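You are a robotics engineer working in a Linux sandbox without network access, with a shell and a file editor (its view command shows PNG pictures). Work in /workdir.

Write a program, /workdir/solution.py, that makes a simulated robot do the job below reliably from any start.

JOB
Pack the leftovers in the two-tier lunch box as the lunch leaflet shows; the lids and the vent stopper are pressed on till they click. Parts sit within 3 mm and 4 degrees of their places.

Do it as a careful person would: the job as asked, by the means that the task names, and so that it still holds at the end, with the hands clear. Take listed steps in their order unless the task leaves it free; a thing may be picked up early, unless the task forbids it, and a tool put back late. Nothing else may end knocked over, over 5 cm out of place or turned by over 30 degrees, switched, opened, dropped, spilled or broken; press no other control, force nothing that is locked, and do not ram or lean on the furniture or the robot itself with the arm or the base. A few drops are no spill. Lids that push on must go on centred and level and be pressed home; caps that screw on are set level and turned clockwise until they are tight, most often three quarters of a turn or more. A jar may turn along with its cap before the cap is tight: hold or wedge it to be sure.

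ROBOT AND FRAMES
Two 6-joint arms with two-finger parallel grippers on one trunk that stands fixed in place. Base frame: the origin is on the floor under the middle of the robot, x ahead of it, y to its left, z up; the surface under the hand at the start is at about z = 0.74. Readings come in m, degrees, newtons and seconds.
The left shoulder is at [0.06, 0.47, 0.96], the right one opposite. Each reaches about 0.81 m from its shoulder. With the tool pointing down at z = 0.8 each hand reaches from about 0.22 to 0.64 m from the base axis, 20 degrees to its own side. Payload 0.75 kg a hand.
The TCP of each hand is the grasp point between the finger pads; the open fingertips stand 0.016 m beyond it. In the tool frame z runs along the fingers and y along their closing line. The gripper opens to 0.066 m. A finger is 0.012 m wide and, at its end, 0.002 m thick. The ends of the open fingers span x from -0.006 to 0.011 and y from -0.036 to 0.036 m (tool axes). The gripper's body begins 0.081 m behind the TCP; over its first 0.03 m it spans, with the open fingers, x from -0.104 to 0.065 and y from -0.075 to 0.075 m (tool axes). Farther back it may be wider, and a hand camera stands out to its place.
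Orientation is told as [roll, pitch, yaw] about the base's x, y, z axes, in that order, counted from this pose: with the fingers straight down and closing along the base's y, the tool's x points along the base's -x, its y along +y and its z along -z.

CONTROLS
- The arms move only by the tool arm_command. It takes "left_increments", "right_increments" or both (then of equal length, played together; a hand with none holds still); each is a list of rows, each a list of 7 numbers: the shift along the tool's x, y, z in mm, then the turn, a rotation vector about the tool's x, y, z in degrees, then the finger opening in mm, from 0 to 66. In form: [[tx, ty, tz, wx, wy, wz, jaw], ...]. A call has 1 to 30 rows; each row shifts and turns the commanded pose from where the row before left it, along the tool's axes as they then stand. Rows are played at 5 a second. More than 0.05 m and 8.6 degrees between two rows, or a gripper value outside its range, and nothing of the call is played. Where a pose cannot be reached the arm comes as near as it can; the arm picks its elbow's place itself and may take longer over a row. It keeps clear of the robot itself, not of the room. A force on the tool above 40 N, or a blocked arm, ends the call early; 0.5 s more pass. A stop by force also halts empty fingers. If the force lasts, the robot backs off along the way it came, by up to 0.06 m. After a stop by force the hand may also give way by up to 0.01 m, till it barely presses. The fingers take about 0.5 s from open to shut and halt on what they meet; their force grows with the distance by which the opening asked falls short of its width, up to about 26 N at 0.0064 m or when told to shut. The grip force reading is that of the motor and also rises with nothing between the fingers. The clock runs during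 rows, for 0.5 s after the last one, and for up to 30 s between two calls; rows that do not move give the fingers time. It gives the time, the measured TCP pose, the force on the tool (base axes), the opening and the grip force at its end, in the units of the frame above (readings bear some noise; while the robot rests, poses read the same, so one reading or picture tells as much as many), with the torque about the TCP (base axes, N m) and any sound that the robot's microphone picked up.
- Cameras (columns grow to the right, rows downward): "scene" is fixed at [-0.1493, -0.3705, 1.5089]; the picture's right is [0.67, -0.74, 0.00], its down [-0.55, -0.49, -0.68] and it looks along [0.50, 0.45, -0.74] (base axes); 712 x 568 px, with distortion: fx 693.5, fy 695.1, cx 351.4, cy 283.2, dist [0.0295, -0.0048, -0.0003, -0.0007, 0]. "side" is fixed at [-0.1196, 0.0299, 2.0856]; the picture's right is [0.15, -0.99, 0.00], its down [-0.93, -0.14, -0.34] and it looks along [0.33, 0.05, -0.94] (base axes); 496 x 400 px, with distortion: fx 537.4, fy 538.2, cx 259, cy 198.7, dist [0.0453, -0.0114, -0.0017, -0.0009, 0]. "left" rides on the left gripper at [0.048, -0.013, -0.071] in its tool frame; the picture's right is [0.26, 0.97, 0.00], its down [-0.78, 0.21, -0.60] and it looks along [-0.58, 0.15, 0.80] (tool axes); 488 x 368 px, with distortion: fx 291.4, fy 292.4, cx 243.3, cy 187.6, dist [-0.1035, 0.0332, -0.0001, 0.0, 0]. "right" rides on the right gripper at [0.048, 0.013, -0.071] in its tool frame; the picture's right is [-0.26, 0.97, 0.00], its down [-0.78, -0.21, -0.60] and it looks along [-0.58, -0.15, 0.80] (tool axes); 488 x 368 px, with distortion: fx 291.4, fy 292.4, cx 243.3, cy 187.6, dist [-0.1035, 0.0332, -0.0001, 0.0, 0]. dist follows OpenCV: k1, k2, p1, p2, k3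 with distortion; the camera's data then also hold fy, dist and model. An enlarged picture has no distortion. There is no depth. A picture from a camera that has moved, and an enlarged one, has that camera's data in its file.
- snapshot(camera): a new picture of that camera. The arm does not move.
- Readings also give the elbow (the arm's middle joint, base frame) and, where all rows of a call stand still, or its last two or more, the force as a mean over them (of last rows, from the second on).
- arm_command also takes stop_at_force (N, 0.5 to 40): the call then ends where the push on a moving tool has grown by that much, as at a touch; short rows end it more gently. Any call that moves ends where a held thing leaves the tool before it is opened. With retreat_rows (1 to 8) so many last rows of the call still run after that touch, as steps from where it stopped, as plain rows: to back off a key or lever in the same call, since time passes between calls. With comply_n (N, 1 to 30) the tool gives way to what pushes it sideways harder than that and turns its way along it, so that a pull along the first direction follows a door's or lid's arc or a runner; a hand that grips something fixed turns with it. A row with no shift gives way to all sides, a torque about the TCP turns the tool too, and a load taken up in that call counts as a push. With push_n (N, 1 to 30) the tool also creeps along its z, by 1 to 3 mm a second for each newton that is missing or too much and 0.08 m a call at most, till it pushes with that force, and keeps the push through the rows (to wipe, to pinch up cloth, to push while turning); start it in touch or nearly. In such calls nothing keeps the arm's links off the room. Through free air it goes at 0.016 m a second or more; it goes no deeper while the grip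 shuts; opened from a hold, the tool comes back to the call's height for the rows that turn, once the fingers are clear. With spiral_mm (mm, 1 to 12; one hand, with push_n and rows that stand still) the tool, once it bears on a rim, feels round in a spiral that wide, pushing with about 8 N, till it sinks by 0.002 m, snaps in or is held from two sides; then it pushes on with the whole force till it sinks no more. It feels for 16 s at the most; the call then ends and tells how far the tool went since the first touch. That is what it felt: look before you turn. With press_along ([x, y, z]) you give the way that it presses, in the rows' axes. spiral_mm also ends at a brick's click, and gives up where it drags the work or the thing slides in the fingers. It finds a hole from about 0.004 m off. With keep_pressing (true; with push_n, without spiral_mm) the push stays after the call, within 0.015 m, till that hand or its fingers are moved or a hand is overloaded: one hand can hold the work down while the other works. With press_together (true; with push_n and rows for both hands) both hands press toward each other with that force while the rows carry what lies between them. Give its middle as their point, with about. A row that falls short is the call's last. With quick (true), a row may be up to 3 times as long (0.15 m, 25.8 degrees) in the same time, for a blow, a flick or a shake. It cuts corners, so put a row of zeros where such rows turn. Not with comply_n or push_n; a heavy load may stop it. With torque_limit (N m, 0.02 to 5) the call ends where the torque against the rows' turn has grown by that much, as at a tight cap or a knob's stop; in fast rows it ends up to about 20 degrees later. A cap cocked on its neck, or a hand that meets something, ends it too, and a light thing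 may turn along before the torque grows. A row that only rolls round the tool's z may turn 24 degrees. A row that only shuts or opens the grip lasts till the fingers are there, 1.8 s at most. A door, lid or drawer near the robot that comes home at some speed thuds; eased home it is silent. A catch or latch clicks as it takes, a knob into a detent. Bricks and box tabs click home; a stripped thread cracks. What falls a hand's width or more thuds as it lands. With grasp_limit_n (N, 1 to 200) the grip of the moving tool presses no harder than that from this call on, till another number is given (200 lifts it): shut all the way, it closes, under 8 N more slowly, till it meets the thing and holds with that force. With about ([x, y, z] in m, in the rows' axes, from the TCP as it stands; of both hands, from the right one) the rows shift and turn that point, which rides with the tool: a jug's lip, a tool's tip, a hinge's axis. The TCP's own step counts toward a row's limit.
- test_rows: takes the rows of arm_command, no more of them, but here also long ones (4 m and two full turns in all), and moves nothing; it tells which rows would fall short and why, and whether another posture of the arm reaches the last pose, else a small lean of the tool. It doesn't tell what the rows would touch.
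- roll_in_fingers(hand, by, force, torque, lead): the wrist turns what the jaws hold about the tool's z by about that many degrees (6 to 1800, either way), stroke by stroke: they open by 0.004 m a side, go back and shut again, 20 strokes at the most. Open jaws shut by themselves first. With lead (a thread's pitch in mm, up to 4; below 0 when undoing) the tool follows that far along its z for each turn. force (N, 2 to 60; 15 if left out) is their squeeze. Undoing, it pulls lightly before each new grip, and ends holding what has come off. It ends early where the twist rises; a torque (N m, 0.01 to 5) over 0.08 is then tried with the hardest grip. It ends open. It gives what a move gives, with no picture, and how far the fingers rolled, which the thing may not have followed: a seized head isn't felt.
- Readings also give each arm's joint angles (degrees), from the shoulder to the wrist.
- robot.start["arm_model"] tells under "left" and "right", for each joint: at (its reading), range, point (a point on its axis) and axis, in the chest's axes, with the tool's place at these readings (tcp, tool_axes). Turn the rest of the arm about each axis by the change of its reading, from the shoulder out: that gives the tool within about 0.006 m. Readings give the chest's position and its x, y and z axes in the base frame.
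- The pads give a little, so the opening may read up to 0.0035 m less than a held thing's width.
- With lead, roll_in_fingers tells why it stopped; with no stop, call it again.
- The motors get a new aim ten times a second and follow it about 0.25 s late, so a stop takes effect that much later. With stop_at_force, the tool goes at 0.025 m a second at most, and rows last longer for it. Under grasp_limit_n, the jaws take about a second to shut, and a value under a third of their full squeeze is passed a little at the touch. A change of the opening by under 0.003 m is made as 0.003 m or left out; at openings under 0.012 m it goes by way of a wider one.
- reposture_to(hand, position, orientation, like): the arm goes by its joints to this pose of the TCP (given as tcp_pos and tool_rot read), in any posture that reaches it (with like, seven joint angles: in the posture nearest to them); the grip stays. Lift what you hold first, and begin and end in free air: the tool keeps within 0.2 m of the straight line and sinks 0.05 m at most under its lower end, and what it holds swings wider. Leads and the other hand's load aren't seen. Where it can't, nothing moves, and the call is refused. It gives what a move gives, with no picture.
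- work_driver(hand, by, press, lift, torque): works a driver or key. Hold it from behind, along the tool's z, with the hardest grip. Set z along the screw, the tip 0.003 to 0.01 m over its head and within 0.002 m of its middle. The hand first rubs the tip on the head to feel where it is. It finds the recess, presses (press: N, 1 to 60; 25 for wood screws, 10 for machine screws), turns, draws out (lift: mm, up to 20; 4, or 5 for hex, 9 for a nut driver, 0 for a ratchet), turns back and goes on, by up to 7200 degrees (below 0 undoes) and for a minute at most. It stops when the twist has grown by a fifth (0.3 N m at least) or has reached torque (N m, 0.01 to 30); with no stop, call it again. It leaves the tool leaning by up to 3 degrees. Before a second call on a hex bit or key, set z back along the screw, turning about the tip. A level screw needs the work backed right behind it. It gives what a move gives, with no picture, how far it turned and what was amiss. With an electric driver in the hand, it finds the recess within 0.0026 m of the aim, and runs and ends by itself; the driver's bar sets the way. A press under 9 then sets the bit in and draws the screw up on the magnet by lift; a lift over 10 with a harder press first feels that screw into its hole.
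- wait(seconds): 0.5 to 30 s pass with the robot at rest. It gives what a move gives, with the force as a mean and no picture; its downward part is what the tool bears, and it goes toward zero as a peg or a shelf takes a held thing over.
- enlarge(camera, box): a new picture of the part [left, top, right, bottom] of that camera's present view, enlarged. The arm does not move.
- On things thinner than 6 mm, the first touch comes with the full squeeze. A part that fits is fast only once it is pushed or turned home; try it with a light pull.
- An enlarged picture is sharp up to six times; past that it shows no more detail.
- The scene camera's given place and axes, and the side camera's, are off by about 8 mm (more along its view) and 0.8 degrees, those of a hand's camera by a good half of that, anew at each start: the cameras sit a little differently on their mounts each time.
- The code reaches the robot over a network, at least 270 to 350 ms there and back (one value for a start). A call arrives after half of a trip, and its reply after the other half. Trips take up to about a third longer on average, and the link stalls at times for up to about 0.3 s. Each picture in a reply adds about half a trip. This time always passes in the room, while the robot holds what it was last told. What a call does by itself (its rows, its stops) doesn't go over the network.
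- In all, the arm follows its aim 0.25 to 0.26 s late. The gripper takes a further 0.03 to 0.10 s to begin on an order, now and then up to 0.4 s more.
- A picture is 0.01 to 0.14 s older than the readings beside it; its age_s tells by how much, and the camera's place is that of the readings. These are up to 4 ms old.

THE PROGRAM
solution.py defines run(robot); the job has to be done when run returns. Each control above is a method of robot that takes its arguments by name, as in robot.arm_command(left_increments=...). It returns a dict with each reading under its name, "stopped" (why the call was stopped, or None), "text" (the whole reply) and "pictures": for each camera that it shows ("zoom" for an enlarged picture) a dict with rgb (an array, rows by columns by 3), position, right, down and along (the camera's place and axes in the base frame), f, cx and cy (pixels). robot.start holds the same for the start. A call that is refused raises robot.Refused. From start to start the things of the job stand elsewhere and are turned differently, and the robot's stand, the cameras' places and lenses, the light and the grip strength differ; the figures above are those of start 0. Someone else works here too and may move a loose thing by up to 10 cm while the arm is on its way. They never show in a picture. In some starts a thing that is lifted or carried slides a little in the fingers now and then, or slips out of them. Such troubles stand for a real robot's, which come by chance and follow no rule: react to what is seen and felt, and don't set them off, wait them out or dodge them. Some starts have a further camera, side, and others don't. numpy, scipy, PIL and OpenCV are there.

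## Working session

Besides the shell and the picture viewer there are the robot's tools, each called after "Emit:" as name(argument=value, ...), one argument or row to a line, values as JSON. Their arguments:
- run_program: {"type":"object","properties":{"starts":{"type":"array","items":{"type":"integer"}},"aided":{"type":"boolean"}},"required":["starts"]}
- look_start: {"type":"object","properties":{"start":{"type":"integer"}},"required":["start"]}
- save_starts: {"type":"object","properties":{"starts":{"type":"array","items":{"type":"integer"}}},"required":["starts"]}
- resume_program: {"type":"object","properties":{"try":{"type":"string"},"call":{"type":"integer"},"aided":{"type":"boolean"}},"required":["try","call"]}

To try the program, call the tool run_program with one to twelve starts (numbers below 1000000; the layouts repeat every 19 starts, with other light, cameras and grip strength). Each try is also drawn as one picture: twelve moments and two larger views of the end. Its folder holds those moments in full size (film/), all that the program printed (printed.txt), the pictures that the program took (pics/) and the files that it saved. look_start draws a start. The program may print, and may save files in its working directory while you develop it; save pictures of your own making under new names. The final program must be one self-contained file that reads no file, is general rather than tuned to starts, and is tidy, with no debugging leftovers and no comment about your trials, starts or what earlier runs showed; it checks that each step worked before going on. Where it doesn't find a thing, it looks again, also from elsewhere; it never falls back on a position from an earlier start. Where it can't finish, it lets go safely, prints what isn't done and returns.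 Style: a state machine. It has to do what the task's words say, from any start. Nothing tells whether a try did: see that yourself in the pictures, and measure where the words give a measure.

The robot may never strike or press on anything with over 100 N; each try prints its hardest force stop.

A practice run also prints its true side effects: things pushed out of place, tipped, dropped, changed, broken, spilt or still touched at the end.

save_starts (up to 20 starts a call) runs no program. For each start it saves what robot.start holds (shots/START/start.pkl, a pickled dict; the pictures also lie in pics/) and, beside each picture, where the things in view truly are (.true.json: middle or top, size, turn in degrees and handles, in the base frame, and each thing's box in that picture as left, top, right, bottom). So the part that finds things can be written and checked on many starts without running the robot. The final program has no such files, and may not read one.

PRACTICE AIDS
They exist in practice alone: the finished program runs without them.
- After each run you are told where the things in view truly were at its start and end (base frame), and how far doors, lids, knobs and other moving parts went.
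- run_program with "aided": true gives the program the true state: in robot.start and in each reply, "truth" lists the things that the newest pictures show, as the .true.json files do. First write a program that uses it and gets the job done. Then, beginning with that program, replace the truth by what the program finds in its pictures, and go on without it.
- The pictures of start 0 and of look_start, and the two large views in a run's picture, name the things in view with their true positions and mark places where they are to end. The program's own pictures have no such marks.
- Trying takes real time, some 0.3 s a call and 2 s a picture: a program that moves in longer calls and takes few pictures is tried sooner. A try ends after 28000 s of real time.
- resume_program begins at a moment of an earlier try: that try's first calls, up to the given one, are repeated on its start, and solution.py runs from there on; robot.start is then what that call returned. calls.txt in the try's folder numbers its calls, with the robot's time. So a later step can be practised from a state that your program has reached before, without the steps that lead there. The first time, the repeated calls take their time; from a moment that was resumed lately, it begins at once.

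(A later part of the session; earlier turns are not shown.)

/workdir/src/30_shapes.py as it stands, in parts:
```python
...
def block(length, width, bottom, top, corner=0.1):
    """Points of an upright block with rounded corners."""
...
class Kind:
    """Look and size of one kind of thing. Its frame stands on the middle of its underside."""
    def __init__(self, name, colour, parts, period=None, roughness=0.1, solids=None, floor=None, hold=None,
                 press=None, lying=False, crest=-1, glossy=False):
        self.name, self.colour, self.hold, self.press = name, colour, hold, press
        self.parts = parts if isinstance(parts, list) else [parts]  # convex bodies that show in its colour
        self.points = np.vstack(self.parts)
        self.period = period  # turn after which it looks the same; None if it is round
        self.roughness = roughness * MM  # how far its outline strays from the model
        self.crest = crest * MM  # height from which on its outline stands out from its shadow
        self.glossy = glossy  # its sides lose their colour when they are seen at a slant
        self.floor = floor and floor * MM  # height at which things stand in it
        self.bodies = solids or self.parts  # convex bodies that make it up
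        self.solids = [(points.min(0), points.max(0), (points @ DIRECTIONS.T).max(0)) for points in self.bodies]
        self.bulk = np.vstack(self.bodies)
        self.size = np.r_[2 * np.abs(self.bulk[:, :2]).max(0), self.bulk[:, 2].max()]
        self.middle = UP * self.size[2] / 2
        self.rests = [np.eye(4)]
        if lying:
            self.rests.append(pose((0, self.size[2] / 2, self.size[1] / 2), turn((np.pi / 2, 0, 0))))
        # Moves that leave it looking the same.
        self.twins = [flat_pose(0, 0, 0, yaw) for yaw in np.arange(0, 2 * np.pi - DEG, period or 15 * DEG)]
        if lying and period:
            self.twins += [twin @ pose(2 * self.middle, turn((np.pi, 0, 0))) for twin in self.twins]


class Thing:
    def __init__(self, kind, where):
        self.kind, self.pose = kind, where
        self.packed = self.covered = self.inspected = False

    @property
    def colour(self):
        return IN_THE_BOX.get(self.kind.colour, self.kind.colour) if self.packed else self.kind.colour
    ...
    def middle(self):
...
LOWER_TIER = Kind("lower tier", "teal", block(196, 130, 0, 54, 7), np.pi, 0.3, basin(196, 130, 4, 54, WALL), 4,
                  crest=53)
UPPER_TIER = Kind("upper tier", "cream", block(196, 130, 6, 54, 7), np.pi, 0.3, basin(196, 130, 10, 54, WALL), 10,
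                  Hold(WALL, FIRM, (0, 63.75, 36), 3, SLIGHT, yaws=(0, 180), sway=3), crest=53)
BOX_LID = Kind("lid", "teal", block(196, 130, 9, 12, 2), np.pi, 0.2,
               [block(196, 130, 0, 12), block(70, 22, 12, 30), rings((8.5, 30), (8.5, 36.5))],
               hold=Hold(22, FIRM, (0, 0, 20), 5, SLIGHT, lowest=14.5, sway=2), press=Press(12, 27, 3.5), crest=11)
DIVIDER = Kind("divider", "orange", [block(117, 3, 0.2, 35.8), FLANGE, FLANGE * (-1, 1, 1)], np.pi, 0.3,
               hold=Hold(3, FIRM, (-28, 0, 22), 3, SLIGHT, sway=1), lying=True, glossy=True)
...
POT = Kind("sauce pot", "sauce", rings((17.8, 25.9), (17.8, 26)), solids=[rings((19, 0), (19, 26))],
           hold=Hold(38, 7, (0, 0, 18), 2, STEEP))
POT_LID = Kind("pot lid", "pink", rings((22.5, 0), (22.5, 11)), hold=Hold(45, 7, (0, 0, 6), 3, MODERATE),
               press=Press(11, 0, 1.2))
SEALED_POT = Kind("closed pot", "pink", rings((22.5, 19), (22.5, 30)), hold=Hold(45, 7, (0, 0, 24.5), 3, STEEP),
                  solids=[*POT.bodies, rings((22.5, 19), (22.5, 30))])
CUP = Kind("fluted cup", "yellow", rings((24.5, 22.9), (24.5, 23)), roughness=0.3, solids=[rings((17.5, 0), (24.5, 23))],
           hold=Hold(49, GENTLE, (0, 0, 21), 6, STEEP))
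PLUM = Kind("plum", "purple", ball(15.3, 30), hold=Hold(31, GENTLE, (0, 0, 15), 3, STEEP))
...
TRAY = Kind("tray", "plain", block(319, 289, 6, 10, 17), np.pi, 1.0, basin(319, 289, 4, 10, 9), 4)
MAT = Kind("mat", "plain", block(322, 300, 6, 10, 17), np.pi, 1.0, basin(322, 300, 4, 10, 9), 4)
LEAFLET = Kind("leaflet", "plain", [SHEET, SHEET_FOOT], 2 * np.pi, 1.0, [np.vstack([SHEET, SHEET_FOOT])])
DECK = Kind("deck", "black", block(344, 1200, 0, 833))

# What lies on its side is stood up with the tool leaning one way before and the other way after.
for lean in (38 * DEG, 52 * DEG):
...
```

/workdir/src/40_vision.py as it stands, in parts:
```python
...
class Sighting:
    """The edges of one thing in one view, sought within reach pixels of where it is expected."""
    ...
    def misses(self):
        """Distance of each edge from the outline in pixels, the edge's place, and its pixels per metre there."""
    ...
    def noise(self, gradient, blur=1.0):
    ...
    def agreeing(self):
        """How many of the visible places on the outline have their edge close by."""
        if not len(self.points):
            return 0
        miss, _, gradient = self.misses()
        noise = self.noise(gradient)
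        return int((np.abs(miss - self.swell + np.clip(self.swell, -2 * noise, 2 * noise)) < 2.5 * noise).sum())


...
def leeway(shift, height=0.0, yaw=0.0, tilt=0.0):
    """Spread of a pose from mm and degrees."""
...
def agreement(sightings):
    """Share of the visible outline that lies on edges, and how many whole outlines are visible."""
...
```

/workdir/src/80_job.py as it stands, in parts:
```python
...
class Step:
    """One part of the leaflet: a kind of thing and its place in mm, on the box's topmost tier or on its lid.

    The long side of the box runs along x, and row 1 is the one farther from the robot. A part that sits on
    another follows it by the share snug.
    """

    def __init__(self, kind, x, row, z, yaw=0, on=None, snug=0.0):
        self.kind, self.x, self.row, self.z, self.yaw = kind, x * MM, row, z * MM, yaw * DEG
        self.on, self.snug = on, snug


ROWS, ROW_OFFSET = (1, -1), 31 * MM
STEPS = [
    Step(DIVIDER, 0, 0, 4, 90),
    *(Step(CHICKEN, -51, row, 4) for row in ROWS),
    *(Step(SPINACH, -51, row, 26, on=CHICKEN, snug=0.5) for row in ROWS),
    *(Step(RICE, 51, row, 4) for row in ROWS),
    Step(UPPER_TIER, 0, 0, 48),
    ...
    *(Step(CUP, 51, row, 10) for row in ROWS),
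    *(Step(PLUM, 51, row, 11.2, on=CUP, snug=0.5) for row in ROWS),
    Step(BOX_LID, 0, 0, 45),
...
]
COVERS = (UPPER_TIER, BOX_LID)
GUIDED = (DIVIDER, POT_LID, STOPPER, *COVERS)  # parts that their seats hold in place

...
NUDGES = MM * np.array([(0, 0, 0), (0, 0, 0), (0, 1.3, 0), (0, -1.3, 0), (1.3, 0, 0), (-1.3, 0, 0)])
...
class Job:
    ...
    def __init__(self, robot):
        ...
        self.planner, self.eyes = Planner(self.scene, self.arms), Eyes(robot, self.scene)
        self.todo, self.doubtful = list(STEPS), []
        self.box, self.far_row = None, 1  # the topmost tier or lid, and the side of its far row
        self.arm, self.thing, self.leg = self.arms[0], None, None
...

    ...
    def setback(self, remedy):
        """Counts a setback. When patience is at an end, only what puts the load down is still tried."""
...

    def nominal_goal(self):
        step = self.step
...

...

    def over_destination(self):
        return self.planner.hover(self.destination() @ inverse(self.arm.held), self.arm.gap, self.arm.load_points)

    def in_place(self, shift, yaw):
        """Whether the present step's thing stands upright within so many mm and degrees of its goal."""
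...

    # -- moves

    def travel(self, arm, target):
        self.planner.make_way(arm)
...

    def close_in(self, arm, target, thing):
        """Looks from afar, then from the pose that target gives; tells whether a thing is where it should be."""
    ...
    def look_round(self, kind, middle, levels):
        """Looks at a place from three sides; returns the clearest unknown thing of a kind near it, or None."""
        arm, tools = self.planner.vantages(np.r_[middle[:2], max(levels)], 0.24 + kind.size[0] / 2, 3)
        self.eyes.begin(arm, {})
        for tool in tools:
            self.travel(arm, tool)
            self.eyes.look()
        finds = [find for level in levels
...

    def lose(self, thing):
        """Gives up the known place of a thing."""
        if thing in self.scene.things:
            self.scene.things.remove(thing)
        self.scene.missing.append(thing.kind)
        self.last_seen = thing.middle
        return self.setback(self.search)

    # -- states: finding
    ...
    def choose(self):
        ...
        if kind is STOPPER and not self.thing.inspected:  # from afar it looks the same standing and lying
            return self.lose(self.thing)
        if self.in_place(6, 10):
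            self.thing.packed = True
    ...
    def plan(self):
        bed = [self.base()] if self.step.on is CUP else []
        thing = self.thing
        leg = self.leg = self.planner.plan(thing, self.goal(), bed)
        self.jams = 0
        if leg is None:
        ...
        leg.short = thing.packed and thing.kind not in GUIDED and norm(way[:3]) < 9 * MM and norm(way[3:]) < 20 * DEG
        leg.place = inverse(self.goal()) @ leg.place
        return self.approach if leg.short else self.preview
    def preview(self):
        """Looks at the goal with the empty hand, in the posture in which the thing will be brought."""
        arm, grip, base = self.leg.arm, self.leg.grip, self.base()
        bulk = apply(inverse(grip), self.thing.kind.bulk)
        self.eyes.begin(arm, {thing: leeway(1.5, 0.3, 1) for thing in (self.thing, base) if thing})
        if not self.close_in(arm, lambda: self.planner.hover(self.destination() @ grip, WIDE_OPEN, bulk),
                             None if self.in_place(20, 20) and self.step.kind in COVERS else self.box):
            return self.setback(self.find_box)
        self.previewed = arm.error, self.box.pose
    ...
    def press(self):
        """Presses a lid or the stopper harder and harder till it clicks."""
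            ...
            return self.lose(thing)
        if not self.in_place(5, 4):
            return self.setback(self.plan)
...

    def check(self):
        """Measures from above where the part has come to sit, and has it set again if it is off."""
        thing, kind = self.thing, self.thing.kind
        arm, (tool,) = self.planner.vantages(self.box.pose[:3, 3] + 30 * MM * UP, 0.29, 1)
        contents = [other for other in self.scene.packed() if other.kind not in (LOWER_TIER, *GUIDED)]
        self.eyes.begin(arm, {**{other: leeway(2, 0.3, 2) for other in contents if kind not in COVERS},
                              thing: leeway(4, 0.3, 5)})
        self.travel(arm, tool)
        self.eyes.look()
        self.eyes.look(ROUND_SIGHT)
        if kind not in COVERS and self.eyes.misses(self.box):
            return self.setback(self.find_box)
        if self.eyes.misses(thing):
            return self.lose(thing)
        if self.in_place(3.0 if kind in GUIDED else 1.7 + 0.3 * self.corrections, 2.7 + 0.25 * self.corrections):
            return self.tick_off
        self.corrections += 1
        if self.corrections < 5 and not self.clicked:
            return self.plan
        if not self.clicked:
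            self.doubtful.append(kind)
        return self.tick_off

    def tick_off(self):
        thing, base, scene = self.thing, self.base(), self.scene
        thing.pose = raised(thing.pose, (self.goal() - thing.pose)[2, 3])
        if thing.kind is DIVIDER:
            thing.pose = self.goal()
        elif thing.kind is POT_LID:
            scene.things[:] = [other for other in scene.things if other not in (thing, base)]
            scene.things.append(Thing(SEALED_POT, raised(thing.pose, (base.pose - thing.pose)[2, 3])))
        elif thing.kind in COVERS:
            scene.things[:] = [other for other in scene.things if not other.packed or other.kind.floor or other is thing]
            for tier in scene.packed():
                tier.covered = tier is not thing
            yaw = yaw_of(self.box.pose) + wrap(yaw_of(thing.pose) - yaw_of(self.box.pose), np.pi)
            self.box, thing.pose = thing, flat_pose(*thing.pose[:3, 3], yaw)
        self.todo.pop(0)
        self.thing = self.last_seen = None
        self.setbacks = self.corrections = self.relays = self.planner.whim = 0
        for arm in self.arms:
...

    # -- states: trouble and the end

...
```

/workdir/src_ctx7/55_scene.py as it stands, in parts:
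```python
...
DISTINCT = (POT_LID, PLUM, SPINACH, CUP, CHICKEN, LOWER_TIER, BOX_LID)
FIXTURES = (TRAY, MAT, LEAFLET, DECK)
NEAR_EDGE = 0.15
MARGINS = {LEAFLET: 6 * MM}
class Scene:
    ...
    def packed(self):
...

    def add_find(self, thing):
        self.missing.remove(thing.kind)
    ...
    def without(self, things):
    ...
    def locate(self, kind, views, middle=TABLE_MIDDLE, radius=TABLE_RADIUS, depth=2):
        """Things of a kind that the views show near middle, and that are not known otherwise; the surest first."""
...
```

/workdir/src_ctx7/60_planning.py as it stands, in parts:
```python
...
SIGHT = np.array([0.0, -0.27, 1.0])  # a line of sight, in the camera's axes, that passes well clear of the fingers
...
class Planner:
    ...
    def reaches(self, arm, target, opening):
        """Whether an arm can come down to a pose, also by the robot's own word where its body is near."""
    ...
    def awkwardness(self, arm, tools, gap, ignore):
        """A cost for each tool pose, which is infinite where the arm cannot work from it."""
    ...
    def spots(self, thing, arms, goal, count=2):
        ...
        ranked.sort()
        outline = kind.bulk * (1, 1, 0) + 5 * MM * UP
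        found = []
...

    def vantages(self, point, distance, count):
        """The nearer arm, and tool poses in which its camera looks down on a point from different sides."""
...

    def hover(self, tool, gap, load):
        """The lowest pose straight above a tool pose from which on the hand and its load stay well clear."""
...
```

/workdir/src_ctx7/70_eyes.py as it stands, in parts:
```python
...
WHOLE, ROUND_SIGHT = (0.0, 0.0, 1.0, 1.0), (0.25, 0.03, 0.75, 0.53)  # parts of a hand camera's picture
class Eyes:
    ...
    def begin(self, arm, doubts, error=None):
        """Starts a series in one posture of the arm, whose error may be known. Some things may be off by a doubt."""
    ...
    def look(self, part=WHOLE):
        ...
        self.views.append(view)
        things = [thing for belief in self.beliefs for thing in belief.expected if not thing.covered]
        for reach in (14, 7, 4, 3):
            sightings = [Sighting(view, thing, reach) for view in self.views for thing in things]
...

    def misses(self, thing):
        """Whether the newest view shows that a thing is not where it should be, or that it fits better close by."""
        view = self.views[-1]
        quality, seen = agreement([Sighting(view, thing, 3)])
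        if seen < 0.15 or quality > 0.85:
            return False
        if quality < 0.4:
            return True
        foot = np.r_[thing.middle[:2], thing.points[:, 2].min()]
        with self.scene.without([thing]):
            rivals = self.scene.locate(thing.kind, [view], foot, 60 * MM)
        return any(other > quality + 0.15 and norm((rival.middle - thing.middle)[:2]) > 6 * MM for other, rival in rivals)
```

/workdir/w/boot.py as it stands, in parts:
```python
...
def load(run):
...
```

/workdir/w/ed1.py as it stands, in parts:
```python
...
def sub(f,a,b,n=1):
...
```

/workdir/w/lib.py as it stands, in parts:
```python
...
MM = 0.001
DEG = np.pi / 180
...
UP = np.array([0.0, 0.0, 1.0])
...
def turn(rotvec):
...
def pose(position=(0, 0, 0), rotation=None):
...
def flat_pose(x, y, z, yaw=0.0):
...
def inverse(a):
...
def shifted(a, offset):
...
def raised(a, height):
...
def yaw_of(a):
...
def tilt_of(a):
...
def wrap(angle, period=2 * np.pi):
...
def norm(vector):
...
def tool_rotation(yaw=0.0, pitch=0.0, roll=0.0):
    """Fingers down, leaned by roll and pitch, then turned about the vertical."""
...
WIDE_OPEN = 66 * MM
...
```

View /workdir/w/a.png

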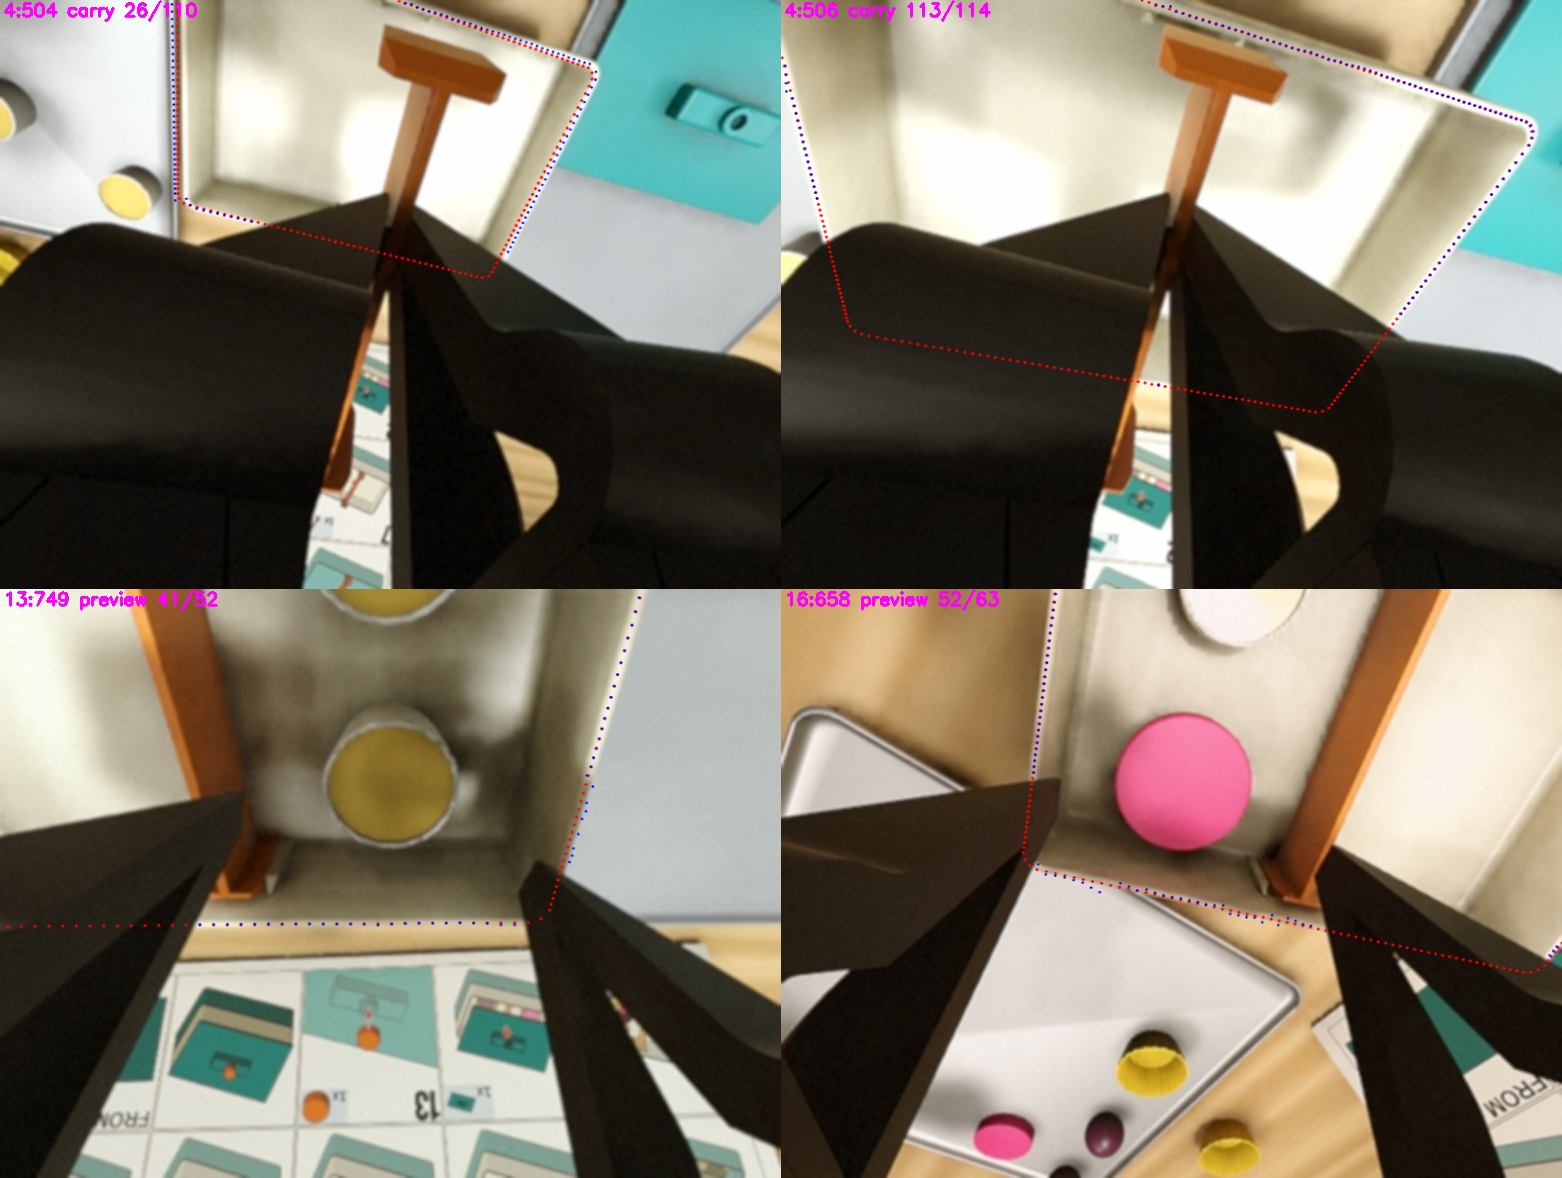

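```bash
cd /workdir && for s in 0 2 3 4 7 9 11 12 13 16; do awk '/> plan plum/{exit} 1' runs/021_start$s/dev.txt | grep -nE "JAM|> dropped|EXC|STOPPED" | sed "s/^/$s:/" | cut -c1-130; done; echo; awk '/> plan plum/{exit} 1' runs/021_start13/dev.txt | grep -B22 -A3 "> dropped" | grep -v "^  look" | cut -c1-170 | tail -32
```

```text
0:261:  STOPPED stopped in row 6 (left hand): the held thing left the tool; the commanded pose is now the measured one
0:262:  EXC Interrupted stopped in row 6 (left hand): the held thing left the tool; the commanded pose is now the measured one ['c
0:265:> dropped rice ball call 414 t=979
0:331:  STOPPED stopped in row 5 (left hand): the held thing left the tool; the commanded pose is now the measured one
0:332:  EXC Interrupted stopped in row 5 (left hand): the held thing left the tool; the commanded pose is now the measured one ['c
0:335:> dropped upper tier call 500 t=1169
2:361:  JAM 517 entry 49 (-0.4 -0.6 16.5|-0.3 -0.1 0.1) F [-2.4  3.  -0.2]
2:369:  JAM 531 entry 51 (0.3 -1.5 10.9|-0.5 -0.3 0.2) F [-1.4  1.9  5.6]
2:637:  JAM 852 entry 25 (0.4 0.4 6.6|0.2 -0.1 0.2) F [ 0.2 -0.6  0.3]
11:130:  JAM 196 entry 45 (1.0 -0.2 7.0|-0.0 -0.1 0.2) F [-7.   4.  -0.6]
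11:688:  JAM 893 entry 25 (0.1 -0.4 6.6|-0.2 -0.3 -0.1) F [-0.1 -0.4 -0.4]
13:728:> dropped fluted cup call 1057 t=2517

> carry fluted cup call 1026 t=2436
  load q0.94 seen0.74 (-2.3 -0.4 -2.5|-0.0 0.0 -0.0) gap 47.6
  load q0.88 seen0.77 (-2.7 -0.7 -1.8|-0.0 0.0 -0.0) gap 47.6
> set_down fluted cup call 1030 t=2450
  settle 1036 (1.5 -0.5 0.5|0.1 0.0 -0.1) F [ 1.6  1.5 -2.3]
  settle 1037 (-0.3 -0.5 -0.0|-0.2 -0.1 0.0) F [-1.2 -0.7 -0.8]
  lower 1038 entry 3 (0.8 0.6 1.0|0.0 -0.3 -0.1) F [-1.8 -1.7 -1.5]
> release fluted cup call 1038 t=2471
> plan fluted cup call 1041 t=2477
  leg left last cost 0.1 pick [  0.     0.   -15.82] place [335.46  74.72 829.74] [ 0.   -0.   -1.11] open 63 cpu 1.3
> preview fluted cup call 1044 t=2485
> approach fluted cup call 1048 t=2497
> grasp fluted cup call 1052 t=2506
  settle 1055 (-0.1 0.9 -1.4|0.1 0.1 0.1) F [ 2.8 -7.5 -1.3]
  settle 1056 (-0.1 -0.2 0.5|0.1 0.0 0.1) F [-3.3  6.9 -1. ]
  gap 0.0 (0.0 0.0 0.0|0.0 0.0 0.0)
> dropped fluted cup call 1057 t=2517
  SETBACK 1 dropped fluted cup -> search call 1060
> search fluted cup call 1060 t=2523
```

```bash
cd /workdir && sed -n 355,378p runs/021_start2/dev.txt | cut -c1-150; echo; sed -n 630,645p runs/021_start2/dev.txt | cut -c1-150; echo; sed -n 123,131p runs/021_start11/dev.txt | cut -c1-150; echo; grep -A3 "approach fluted cup call 1048" runs/021_start13/dev.txt | cut -c1-150; grep -A12 "search fluted cup call 1060" runs/021_start13/dev.txt | cut -c1-150; python3 - <<'E'
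import pickle
st,log=pickle.load(open('runs/021_start13/log.pkl','rb'))
for n in range(1028,1070):
    tr=log[n][2].get('truth')
    if tr: print(n+1,[(u['centre'],u['tilt']) for u in tr if u['name']=='fluted cup' and u['centre'][2]!=0.809])
E
python3 w/mont.py w/b.png 3 0.7 runs/021_start13/ov/{1030,1050,1052}.jpg runs/021_start2/ov/{0512,0526,0844}.jpg
```

```text
  load q0.82 seen0.35 (-0.4 0.1 1.9|0.3 -0.4 -0.4) gap 1.8
  look 509 cal (-0.3 0.2 0.3|-0.0 0.1 -0.0) box (0.3 0.2 0.0|0.0 -0.0 0.1) upp:66/88 +3
  load q0.88 seen0.34 (-1.0 0.1 2.7|0.8 -0.9 -0.4) gap 1.8
  look 511 cal (-0.2 0.3 0.3|-0.0 0.1 0.0) box (0.2 0.2 -0.0|0.0 -0.0 0.1) upp:31/71 +3
> set_down divider call 511 t=1189
  settle 513 (-0.1 0.2 -0.8|0.3 0.1 -0.1) F [-1.5  3.5 -2.8]
  JAM 517 entry 49 (-0.4 -0.6 16.5|-0.3 -0.1 0.1) F [-2.4  3.  -0.2]
> carry divider call 518 t=1210
  load q0.82 seen0.34 (-1.1 0.2 3.2|0.9 -1.1 -0.4) gap 1.8
  look 520 cal (-0.4 0.2 0.4|-0.0 0.1 -0.0) box (1.4 0.3 0.0|0.0 -0.0 0.0) upp:73/84 +3
  load q1.00 seen0.29 (-1.3 0.2 4.1|1.1 -1.3 -0.5) gap 1.8
  look 522 cal (-0.3 0.3 0.4|-0.0 0.1 0.0) box (1.4 0.3 -0.0|0.0 -0.0 0.0) upp:51/70 +2
> set_down divider call 522 t=1219
  settle 526 (0.4 0.0 0.0|0.1 -0.1 0.0) F [ 0.5 -0.9 -0.6]
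  JAM 531 entry 51 (0.3 -1.5 10.9|-0.5 -0.3 0.2) F [-1.4  1.9  5.6]
> carry divider call 532 t=1247
  load q1.00 seen0.29 (-1.5 0.2 4.1|1.2 -1.4 -0.5) gap 1.8
  look 534 cal (-0.4 0.1 0.4|-0.1 0.1 -0.0) box (2.5 -0.2 0.0|0.0 0.0 -0.1) upp:66/85 +3
  load q1.00 seen0.29 (-1.7 0.2 4.5|1.3 -1.5 -0.5) gap 1.8
  look 536 cal (-0.3 0.2 0.3|-0.0 0.1 0.0) box (2.6 -0.1 0.0|-0.0 -0.0 -0.2) upp:30/71 +2
> set_down divider call 536 t=1256
  settle 537 (0.3 0.3 0.2|-0.0 0.1 0.2) F [-1.6  3.3 -1.4]
  settle 542 (-0.2 -0.2 0.2|-0.0 -0.0 0.1) F [ 0.   0.1 -1. ]
  lower 543 entry 51 (-0.2 -0.1 0.7|-0.1 -0.2 0.1) F [-2.   2.1 -1.6]

> carry fluted cup call 840 t=1948
  load q1.00 seen0.78 (0.8 0.1 -0.3|-0.0 0.0 -0.0) gap 46.4
  look 843 cal (-1.2 0.2 -1.0|-0.4 -0.1 0.5) box (-0.2 -0.1 0.0|-0.0 -0.0 0.2) upp:100/118 +2
  load q1.00 seen0.78 (0.8 0.2 -0.4|0.0 0.0 -0.0) gap 46.4
  look 845 cal (-1.3 0.1 -0.4|-0.4 -0.1 0.5) box (-0.2 0.0 -0.0|0.0 -0.0 0.2) clo:8/23 upp:77/91 +2
> set_down fluted cup call 845 t=1969
  settle 849 (-0.4 0.2 0.1|-0.1 0.1 -0.0) F [-2.5 -4.  -1.5]
  JAM 852 entry 25 (0.4 0.4 6.6|0.2 -0.1 0.2) F [ 0.2 -0.6  0.3]
> carry fluted cup call 853 t=1991
  load q1.00 seen0.78 (0.9 0.2 -0.5|0.0 0.0 -0.0) gap 46.4
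  look 855 cal (-1.3 0.3 -0.9|-0.4 -0.1 0.5) box (-0.0 -0.2 0.0|-0.0 0.0 0.2) upp:101/118 +2
  load q1.00 seen0.78 (0.8 0.2 -0.5|0.0 0.0 -0.0) gap 46.4
  look 857 cal (-1.4 0.3 -0.4|-0.4 -0.0 0.5) box (-0.4 0.3 -0.0|0.0 -0.0 0.1) clo:6/21 upp:80/82 +2
> set_down fluted cup call 857 t=2002
  settle 861 (0.6 -0.3 0.4|-0.1 -0.1 -0.3) F [-0.2  1.   0.4]
  settle 865 (-0.1 0.2 0.2|-0.0 -0.0 -0.1) F [ 3.8  7.5 -0.4]

> carry chicken piece call 182 t=566
  load q0.79 seen0.83 (-0.9 -0.8 2.3|0.0 -0.0 0.3) gap 38.9
  look 184 cal (1.2 0.6 1.2|0.0 -0.4 0.0) box (0.2 -0.1 -0.0|0.0 -0.0 0.1) low:33/40 +12
  load q0.87 seen0.83 (-0.5 -0.6 1.6|0.0 -0.0 0.8) gap 38.9
  look 186 cal (1.5 0.6 1.2|0.0 -0.4 -0.0) box (0.2 0.1 -0.0|0.0 -0.0 0.0) sau:5/12 chi:31/78 low:69/72 +10
> set_down chicken piece call 186 t=576
  settle 192 (-0.5 0.6 -3.1|0.2 0.3 -0.0) F [10.6 -5.8 -1.4]
  JAM 196 entry 45 (1.0 -0.2 7.0|-0.0 -0.1 0.2) F [-7.   4.  -0.6]
> carry chicken piece call 197 t=595

> approach fluted cup call 1048 t=2497
  look 1050 cal (0.6 -0.4 -0.2|-0.1 -0.0 0.1) box (0.0 0.6 0.0|-0.0 0.0 0.0) flu:54/54 +2
  look 1052 cal (0.4 -0.2 -0.4|-0.0 -0.1 -0.0) box (0.0 1.0 0.0|-0.0 0.0 -0.0) flu:87/89 +1
> grasp fluted cup call 1052 t=2506
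> search fluted cup call 1060 t=2523
  look 1066 cal (0.9 -1.2 -1.1|-0.5 -0.1 0.1) box (-1.5 -2.6 -0.0|0.0 -0.0 -0.0) clo:8/19 +3
  look 1068 cal (0.8 -0.1 -2.5|-0.3 -0.1 -0.0) box (-1.3 -2.1 0.0|0.0 -0.0 -0.3) upp:7/12 +2
  look 1070 cal (0.8 0.1 -2.1|-0.3 -0.1 -0.0) box (-1.2 -2.3 0.0|0.0 -0.0 -0.2)  +1
> plan fluted cup call 1070 t=2547
  leg left last cost 2.2 pick [  0.   -20.   -72.38] place [329.09  73.1  830.53] [  -0.    -20.   -151.61] open 63 cpu 0.9
> preview fluted cup call 1073 t=2554
  look 1075 cal (-2.0 -2.4 -1.0|-0.3 0.4 0.0) box (1.4 0.8 0.0|0.0 -0.0 0.3) upp:40/58 flu:25/25 +2
  look 1077 cal (-2.0 -2.1 0.0|-0.2 0.2 -0.0) box (1.7 1.1 0.0|0.0 0.0 0.2) div:30/72 +1
> approach fluted cup call 1077 t=2565
  look 1079 cal (-0.3 -0.6 0.8|-0.1 -0.1 -0.1) box (0.0 0.0 0.0|0.0 0.0 0.0) flu:50/50 +1
  look 1081 cal (-0.4 -0.8 0.2|-0.1 -0.2 -0.2) box (0.0 0.0 0.0|0.0 0.0 0.0) flu:81/82 +1
> grasp fluted cup call 1081 t=2575
1029 [([0.231, -0.047, 0.767], 0)]
1030 [([0.231, -0.047, 0.767], 0)]
1031 [([0.23, -0.049, 0.756], 0)]
1032 [([0.229, -0.049, 0.756], 0)]
1033 [([0.23, -0.049, 0.756], 0)]
1034 [([0.23, -0.047, 0.759], 0)]
1035 [([0.229, -0.048, 0.758], 0)]
1036 [([0.232, -0.049, 0.758], 0)]
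1037 [([0.23, -0.049, 0.757], 0)]
1038 [([0.231, -0.048, 0.756], 0)]
1039 [([0.231, -0.048, 0.755], 0)]
1040 [([0.231, -0.048, 0.755], 0)]
1041 [([0.231, -0.048, 0.755], 0)]
1042 [([0.231, -0.048, 0.755], 0)]
1043 [([0.231, -0.048, 0.755], 0)]
1044 [([0.231, -0.048, 0.755], 0)]
1045 [([0.231, -0.048, 0.755], 0)]
1046 [([0.231, -0.048, 0.755], 0)]
1047 [([0.231, -0.048, 0.755], 0)]
1048 [([0.231, -0.048, 0.755], 0)]
1049 [([0.231, -0.048, 0.755], 0)]
1050 [([0.231, -0.048, 0.755], 0)]
1051 [([0.231, -0.048, 0.755], 0)]
1052 [([0.231, -0.048, 0.755], 0)]
1053 [([0.231, -0.048, 0.755], 0)]
1054 [([0.283, -0.111, 0.755], 0)]
1055 [([0.283, -0.111, 0.755], 0)]
1056 [([0.283, -0.111, 0.755], 0)]
1057 [([0.283, -0.111, 0.755], 0)]
1058 [([0.283, -0.111, 0.755], 0)]
1059 [([0.283, -0.111, 0.755], 0)]
1060 [([0.283, -0.111, 0.755], 0)]
1061 [([0.283, -0.111, 0.755], 0)]
1062 [([0.283, -0.111, 0.755], 0)]
1063 [([0.283, -0.111, 0.755], 0)]
1064 [([0.283, -0.111, 0.755], 0)]
1065 [([0.283, -0.111, 0.755], 0)]
1066 [([0.283, -0.111, 0.755], 0)]
1067 [([0.283, -0.111, 0.755], 0)]
1068 [([0.283, -0.111, 0.755], 0)]
1069 [([0.283, -0.111, 0.755], 0)]
1070 [([0.283, -0.111, 0.755], 0)][ WARN:0@0.012] global loadsave.cpp:275 findDecoder imread_('runs/021_start2/ov/0512.jpg'): can't open/read file: check file path/integrity
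[ WARN:0@0.013] global loadsave.cpp:275 findDecoder imread_('runs/021_start2/ov/0526.jpg'): can't open/read file: check file path/integrity
[ WARN:0@0.013] global loadsave.cpp:275 findDecoder imread_('runs/021_start2/ov/0844.jpg'): can't open/read file: check file path/integrity
Traceback (most recent call last):
  File "/workdir/w/mont.py", line 15, in <module>
    mont(sys.argv[4:],sys.argv[1],int(sys.argv[2]),float(sys.argv[3]))
    ~~~~^^^^^^^^^^^^^^^^^^^^^^^^^^^^^^^^^^^^^^^^^^^^^^^^^^^^^^^^^^^^^^
  File "/workdir/w/mont.py", line 4, in mont
    ims=[cv2.resize(i,None,fx=scale,fy=scale,interpolation=cv2.INTER_AREA if scale<1 else cv2.INTER_CUBIC) for i in ims]
         ~~~~~~~~~~^^^^^^^^^^^^^^^^^^^^^^^^^^^^^^^^^^^^^^^^^^^^^^^^^^^^^^^^^^^^^^^^^^^^^^^^^^^^^^^^^^^^^^^
cv2.error: OpenCV(4.12.0) /io/opencv/modules/imgproc/src/resize.cpp:4208: error: (-215:Assertion failed) !ssize.empty() in function 'resize'
```

```bash
cd /workdir/w && cat > ed2.py <<'E'
from ed1 import sub
# shapes
sub('30_shapes.py','self.packed = self.covered = self.inspected = False','self.packed = self.inspected = False')
sub('30_shapes.py','''        if lying and period:
            self.twins += [twin @ pose(2 * self.middle, turn((np.pi, 0, 0))) for twin in self.twins]
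''','''        if lying and period:
            self.twins += [twin @ pose(2 * self.middle, turn((np.pi, 0, 0))) for twin in self.twins]

    @cached_property
    def footprint(self):
        """Points on and within its outline as seen from above."""
        hull = cv2.convexHull(self.bulk[:, :2].astype(np.float32))
        grid = product(*(np.linspace(-0.499, 0.499, int(size / (18 * MM)) + 2) * size for size in self.size[:2]))
        points = np.array([*hull[:, 0], *(point for point in grid if cv2.pointPolygonTest(hull, point, False) > 0)])
        return np.c_[points, np.zeros(len(points))]
''')
sub('30_shapes.py','''DECK = Kind("deck", "black", block(344, 1200, 0, 833))
''','''DECK = Kind("deck", "black", block(344, 1200, 0, 833))
COVERS, FIXTURES = (UPPER_TIER, BOX_LID), (TRAY, MAT, LEAFLET, DECK)
''')
sub('55_scene.py','FIXTURES = (TRAY, MAT, LEAFLET, DECK)\n','')
sub('80_job.py','COVERS = (UPPER_TIER, BOX_LID)\n','')
sub('60_planning.py','outline = kind.bulk * (1, 1, 0) + 5 * MM * UP','outline = kind.footprint + 5 * MM * UP')
sub('55_scene.py','''    def add_find(self''','''    def in_the_open(self):
        """The things that no tier or lid covers."""
        level = max((thing.pose[2, 3] for thing in self.packed() if thing.kind in COVERS), default=0.0)
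        return [thing for thing in self.things if not thing.packed or thing.pose[2, 3] >= level]

    def add_find(self''')
# vision
sub('40_vision.py','''        noise = self.noise(gradient)
        return int((np.abs(miss - self.swell + np.clip(self.swell, -2 * noise, 2 * noise)) < 2.5 * noise).sum())''',
'''        noise, miss = self.noise(gradient), miss - self.swell
        return int((np.abs(miss - np.clip(np.median(miss), -1.5 * noise, 1.5 * noise)) < 2.5 * noise).sum())''')
sub('70_eyes.py','''        things = [thing for belief in self.beliefs for thing in belief.expected if not thing.covered]
''','''        things = [thing for thing in self.scene.in_the_open() if thing.kind not in FIXTURES]
''')
s=open('/workdir/src/70_eyes.py').read()
s=s[:s.index('    def misses(self, thing)')]+'''    def misses(self, thing):
        """Whether the newest view shows that a thing is not where it should be, or that it fits better close by.

        The box is judged together with what is in it.
        """
        view, group = self.views[-1], [thing]
        if thing.packed and thing.kind in (LOWER_TIER, *COVERS):
            group = [member for member in self.scene.in_the_open() if member.packed]
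        quality, seen = agreement([Sighting(view, member, 3) for member in group])
        if seen < 0.15 or quality > 0.85:
            return False
        if quality < 0.45:
            return True
        foot = np.r_[thing.middle[:2], thing.points[:, 2].min()]
        with self.scene.without(group):
            rivals = self.scene.locate(thing.kind, [view], foot, 60 * MM)
        return any(other > quality + 0.15 and norm((rival.middle - thing.middle)[:2]) > 6 * MM for other, rival in rivals)
'''
open('/workdir/src/70_eyes.py','w').write(s)
# planner
s=open('/workdir/src/60_planning.py').read()
a=s.index('    def vantages('); b=s.index('    def hover(')
s=s[:a]+'''    def vantages(self, point, distance):
        """Up to three arms and tool poses for looking down on a point: from above first, then from other sides."""
        arm = min(self.arms, key=lambda arm: norm(arm.shoulder - point))
        tools = np.array([pose(rotation=tool_rotation(yaw * DEG, pitch * DEG))
                          for yaw in range(-180, 180, 15) for pitch in range(-30, 25, 6)])
        cameras = tools @ arm.mount
        sights = cameras[:, :3, :3] @ SIGHT / norm(SIGHT)
        tools[:, :3, 3] = point - distance * sights - cameras[:, :3, 3]
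        costs, slants = self.awkwardness(arm, tools, WIDE_OPEN, ()), np.arccos(-sights[:, 2])
        yaws = np.array([yaw_of(tool) for tool in tools])
        for usual_slant in (15 * DEG, 45 * DEG, 45 * DEG):
            ranked = np.argsort(costs + (slants / usual_slant) ** 2)[:np.isfinite(costs).sum()]
            best = next((index for index in ranked if self.reaches(arm, tools[index], WIDE_OPEN)), None)
            if best is None:
                return
            yield arm, tools[best]
            costs[(np.abs(wrap(yaws - yaws[best])) < 70 * DEG) | (sights @ sights[best] > np.cos(15 * DEG))] = np.inf

'''+s[b:]
open('/workdir/src/60_planning.py','w').write(s)
# job
sub('80_job.py','''    another follows it by the share snug.
    """

    def __init__(self, kind, x, row, z, yaw=0, on=None, snug=0.0):
        self.kind, self.x, self.row, self.z, self.yaw = kind, x * MM, row, z * MM, yaw * DEG
        self.on, self.snug = on, snug
''','''    another follows it by the share snug. Where the fingers have no room, they let it go from the height fall.
    """

    def __init__(self, kind, x, row, z, yaw=0, on=None, snug=0.0, fall=0):
        self.kind, self.x, self.row, self.z, self.yaw = kind, x * MM, row, z * MM, yaw * DEG
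        self.on, self.snug, self.fall = on, snug, fall * MM
''')
sub('80_job.py','Step(PLUM, 51, row, 11.2, on=CUP, snug=0.5)','Step(PLUM, 51, row, 10, on=CUP, snug=0.5, fall=9)')
sub('80_job.py','''        self.todo, self.doubtful = list(STEPS), []
''','''        self.todo, self.doubtful, self.taken_up = list(STEPS), [], []
        self.placed = {}  # the step of each thing that is done
''')
s=open('/workdir/src/80_job.py').read()
a=s.index('    def nominal_goal('); b=s.index('    def over_destination(')
s=s[:a]+'''    def contents(self):
        """The loose things in the open tier."""
        return [thing for thing in self.scene.in_the_open() if thing.packed and thing.kind not in (LOWER_TIER, *GUIDED)]

    def nominal_goal(self, step):
        proud = step.kind.press.proud if step.kind.press and not self.clicked else 0.0
        return self.box.pose @ flat_pose(step.x, step.row * self.far_row * ROW_OFFSET, step.z + proud, step.yaw)

    def base(self, step):
        """The packed thing that a step's part sits on, or None."""
        return min((thing for thing in self.scene.packed() if thing.kind is step.on),
                   key=lambda thing: norm((thing.pose - self.nominal_goal(step))[:2, 3]), default=None)

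    def goal(self, step=None):
        step = step or self.step
        goal, base = self.nominal_goal(step), self.base(step)
        return shifted(goal, step.snug * (base.pose - goal)[:3, 3] * (1, 1, 0)) if base else goal

    def destination(self):
        """Where the thing of the present leg is to be let go."""
        if not self.leg.last:
            return self.leg.place
        return self.goal() @ pose(NUDGES[self.jams] + self.step.fall * UP) @ self.leg.place

'''+s[b:]
a=s.index('    def in_place('); b=s.index('    # -- moves')
s=s[:a]+'''    def in_place(self, thing, shift, yaw):
        """Whether a thing stands upright within so many mm and degrees of its goal."""
        off, period = inverse(self.goal(self.placed.get(thing))) @ thing.pose, thing.kind.period
        turned = abs(wrap(yaw_of(off), period)) if period else 0.0
        return norm(off[:2, 3]) < shift * MM and turned < yaw * DEG and tilt_of(off) < 20 * DEG

'''+s[b:]
a=s.index('    def check('); b=s.index('    # -- states: trouble')
s=s[:a]+'''    def check(self):
        """Measures from above where the part has come to sit, and has it set again if it is off."""
        thing, kind = self.thing, self.thing.kind
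        for arm, tool in self.planner.vantages(self.box.pose[:3, 3] + 30 * MM * UP, 0.29):
            self.eyes.begin(arm, {**dict.fromkeys(self.contents(), leeway(2, 0.3, 2)), thing: leeway(4, 0.3, 5)})
            self.travel(arm, tool)
            self.eyes.look()
            self.eyes.look(ROUND_SIGHT)
            if kind not in COVERS and self.eyes.misses(self.box):
                return self.setback(self.find_box)
            if not self.eyes.misses(thing):
                break
        else:
            return self.lose(thing)
        slack = 0.3 * max(0, self.corrections - 2)
        if self.in_place(thing, 3.0 if kind in GUIDED else 1.7 + slack, 2.7 + slack):
            return self.tick_off
        self.corrections += 1
        if self.corrections < 7 and not self.clicked:
            return self.plan
        if not self.clicked:
            self.doubtful.append(kind)
        return self.tick_off

    def tick_off(self):
        thing, base, scene = self.thing, self.base(self.step), self.scene
        thing.pose = raised(thing.pose, (self.goal() - thing.pose)[2, 3])
        if thing.kind is DIVIDER:
            thing.pose = self.goal()
        elif thing.kind is POT_LID:
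            scene.things[:] = [other for other in scene.things if other not in (thing, base)]
            scene.things.append(Thing(SEALED_POT, raised(thing.pose, (base.pose - thing.pose)[2, 3])))
        elif thing.kind in COVERS:
            scene.things[:] = [other for other in scene.things if not other.packed or other.kind.floor or other is thing]
            yaw = yaw_of(self.box.pose) + wrap(yaw_of(thing.pose) - yaw_of(self.box.pose), np.pi)
            self.box, thing.pose = thing, flat_pose(*thing.pose[:3, 3], yaw)
        self.placed[thing] = self.todo.pop(0)
        self.thing = self.last_seen = None
        self.setbacks = self.corrections = self.relays = self.planner.whim = 0
        for arm in self.arms:
            arm.clicked = False
        return self.choose if thing.kind is POT_LID else self.audit

    def audit(self):
        """Takes up again the step of a part that the last check shows to be shifted or gone."""
        for thing in self.contents():
            step = self.placed.get(thing)
            if step is None or self.taken_up.count(step) >= 2 or thing.kind is POT:  # sauce may glare; its lid will tell
                continue
            gone = self.eyes.misses(thing)
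            if gone or not self.in_place(thing, 2.3, 3.2):
                self.todo.insert(0, self.placed.pop(thing))
                self.taken_up.append(step)
                self.thing = thing
                return self.lose(thing) if gone else self.plan
        return self.choose

'''+s[b:]
open('/workdir/src/80_job.py','w').write(s)
sub('80_job.py','''        arm, tools = self.planner.vantages(np.r_[middle[:2], max(levels)], 0.24 + kind.size[0] / 2, 3)
        self.eyes.begin(arm, {})
        for tool in tools:
            self.travel(arm, tool)
''','''        vantages = list(self.planner.vantages(np.r_[middle[:2], max(levels)], 0.24 + kind.size[0] / 2))
        if not vantages:
            return None
        self.eyes.begin(vantages[0][0], {})
        for arm, tool in vantages:
            self.travel(arm, tool)
''')
sub('80_job.py','if self.in_place(6, 10):','if self.in_place(self.thing, 6, 10):')
sub('80_job.py','if not self.in_place(5, 4):','if not self.in_place(thing, 5, 4):')
sub('80_job.py','''        bed = [self.base()] if self.step.on is CUP else []
        thing = self.thing
        leg = self.leg = self.planner.plan(thing, self.goal(), bed)
''','''        thing, goal = self.thing, raised(self.goal(), self.step.fall)
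        leg = self.leg = self.planner.plan(thing, goal, [self.base(self.step)] if self.step.fall else [])
''')
sub('80_job.py','leg.place = inverse(self.goal()) @ leg.place','leg.place = inverse(goal) @ leg.place')
sub('80_job.py','self.leg.grip, self.base()','self.leg.grip, self.base(self.step)')
sub('80_job.py','''        if not self.close_in(arm, lambda: self.planner.hover(self.destination() @ grip, WIDE_OPEN, bulk),
                             None if self.in_place(20, 20) and self.step.kind in COVERS else self.box):
''','''        if not self.close_in(arm, lambda: self.planner.hover(self.destination() @ grip, WIDE_OPEN, bulk), self.box):
''')
sub('80_job.py','''            return self.lose(self.thing)
        if self.in_place(self''','''            self.forget(self.thing)
            return self.search
        if self.in_place(self''')
sub('80_job.py','''    def lose(self, thing):
        """Gives up the known place of a thing."""
        if thing in self.scene.things:
            self.scene.things.remove(thing)
        self.scene.missing.append(thing.kind)
        self.last_seen = thing.middle
        return self.setback(self.search)
''','''    def forget(self, thing):
        """Gives up the known place of a thing."""
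        if thing in self.scene.things:
            self.scene.things.remove(thing)
        self.scene.missing.append(thing.kind)
        self.last_seen = thing.middle

    def lose(self, thing):
        self.forget(thing)
        return self.setback(self.search)
''')
E
python3 ed2.py; cd ..; grep -n "covered" dev/*.py w/series.py w/sim.py w/t42.py | cut -c1-60; cat w/sim.py
```

```text
dev/j.py:10:        if t.kind in (DECK,LEAFLET) or t.covered
dev/j.py:25:def plain(t): return (t.kind.name,t.pose.copy(),
dev/j.py:37:    S=[Sighting(v,t,3) for t in eyes.scene.thing
dev/j.py:80:        if name=='check': dbg('  others',*('%s %
w/series.py:5:    t=Thing(KINDS[p[0]],p[1].copy()); t.packed
w/t42.py:15:            m=e.misses(box); v=e.views[-1]; res.
from boot import *
import time, lib, traceback
class Fake:
    class Refused(Exception): pass
    def __init__(s,st): s.start=st; s.state=dict(st); s.cmd={}; s.n=0; s.rows=0; s.low=9
    def test_rows(s,**k): return {'text':'ok'}
    def reply(s,arm,cmd,jaw):
        q=arm.solve(cmd,arm.q)
        if q is None: q=arm.q; print('   unreachable',arm.side,cmd[:3,3],s.job.name)
        q=q-(arm.aim_for(q)-q); t=arm.chain(q)[0]; d=arm.side
        s.state.update({d+'_tcp_pos':t[:3,3].tolist(),d+'_tool_rot':angles_of(t[:3,:3]).tolist(),d+'_joint angles':np.insert(q/DEG,2,0).tolist(),d+'_finger_gap':max(jaw,arm.load.kind.hold.width if arm.load else 0),'stopped':None})
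        return dict(s.state)
    def arm_command(s,**k):
        s.n+=1
        for arm in s.job.arms:
            rows=k.get(arm.side+'_increments')
            if rows:
                s.rows+=len(rows); assert len(rows)<=30
                for r in rows: assert norm(r[:3])<=50 and norm(r[3:6])<=8.6, r
                return s.reply(arm,arm.command,rows[-1][6]*MM)
def follow(arm,path,still=0,**k):
    job=arm.robot.job; T=np.array([arm.true_tool(q) for q in path])
    if job.name in('carry','preview','approach','check','press','search','finish') and len(path)>6:
        r=job.planner.room(T[1:],arm.gap,load=arm.load_points).min()
        if r<.005: print('   close %.1f'%(r*1e3),job.name,job.step.kind.name if job.todo else '',arm.side)
    arm.q=path[-1]; arm.command=arm.chain(arm.aim_for(arm.q))[0]; arm.read=arm.chain(arm.q)[0]; arm.robot.n+=1; arm.robot.rows+=len(path)+3
Arm.follow=follow
def fingers(arm,opening,rows=2,**k): arm.jaw=opening; arm.gap=max(opening,arm.load.kind.hold.width if arm.load else 0); arm.robot.n+=1; arm.robot.rows+=rows
Arm.fingers=fingers
def push(arm,q,forces): arm.clicked=True; arm.robot.n+=3
Arm.push=push
Arm.regain=lambda arm,rise: None
def look(e,part=None): e.robot.n+=1; e.robot.looks+=1; e.views.append(None)
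Eyes.look=look; Eyes.misses=lambda e,t: False
def locate(sc,kind,views,middle,radius,depth): return [(1.0,sc.lost)]
Scene.locate=locate
for run in sys.argv[1:]:
    st,arms,V,sc=load_scene(run); f=Fake(st); f.looks=0; job=f.job=Job(f); job.scene.things[:]=sc.things; job.scene.missing=[]
    for a in job.arms:
        a.error=a.surveyed=arms[a.side].error; a.q=a.joints_for(parking(a),a.q)
    state=job.choose; t0=time.time(); out=[]
    while state:
        job.name=state.__name__; job.scene.lost=th=job.thing
        try: nxt=state()
        except OutOfReach as e:
            print('   OutOfReach',job.name,job.step.kind.name,[x.name for x in traceback.extract_tb(e.__traceback__)][1:]); nxt=job.setback(job.recover)
        if job.name=='plan':
            l=job.leg
            if l: out.append('%s%.0f/%.0f°%s'%(l.arm.side[0],l.cost,tilt_of(job.destination()@l.grip)/DEG,'' if l.last else '>'))
            else: out.append('NONE')
        if job.name=='tick_off': out.append(th.kind.name[:3]+' ')
        state=nxt
    print(run[5:],'%.0fs'%(time.time()-t0),'calls',f.n,'looks',f.looks,'rows',f.rows,''.join(out),flush=True)
```

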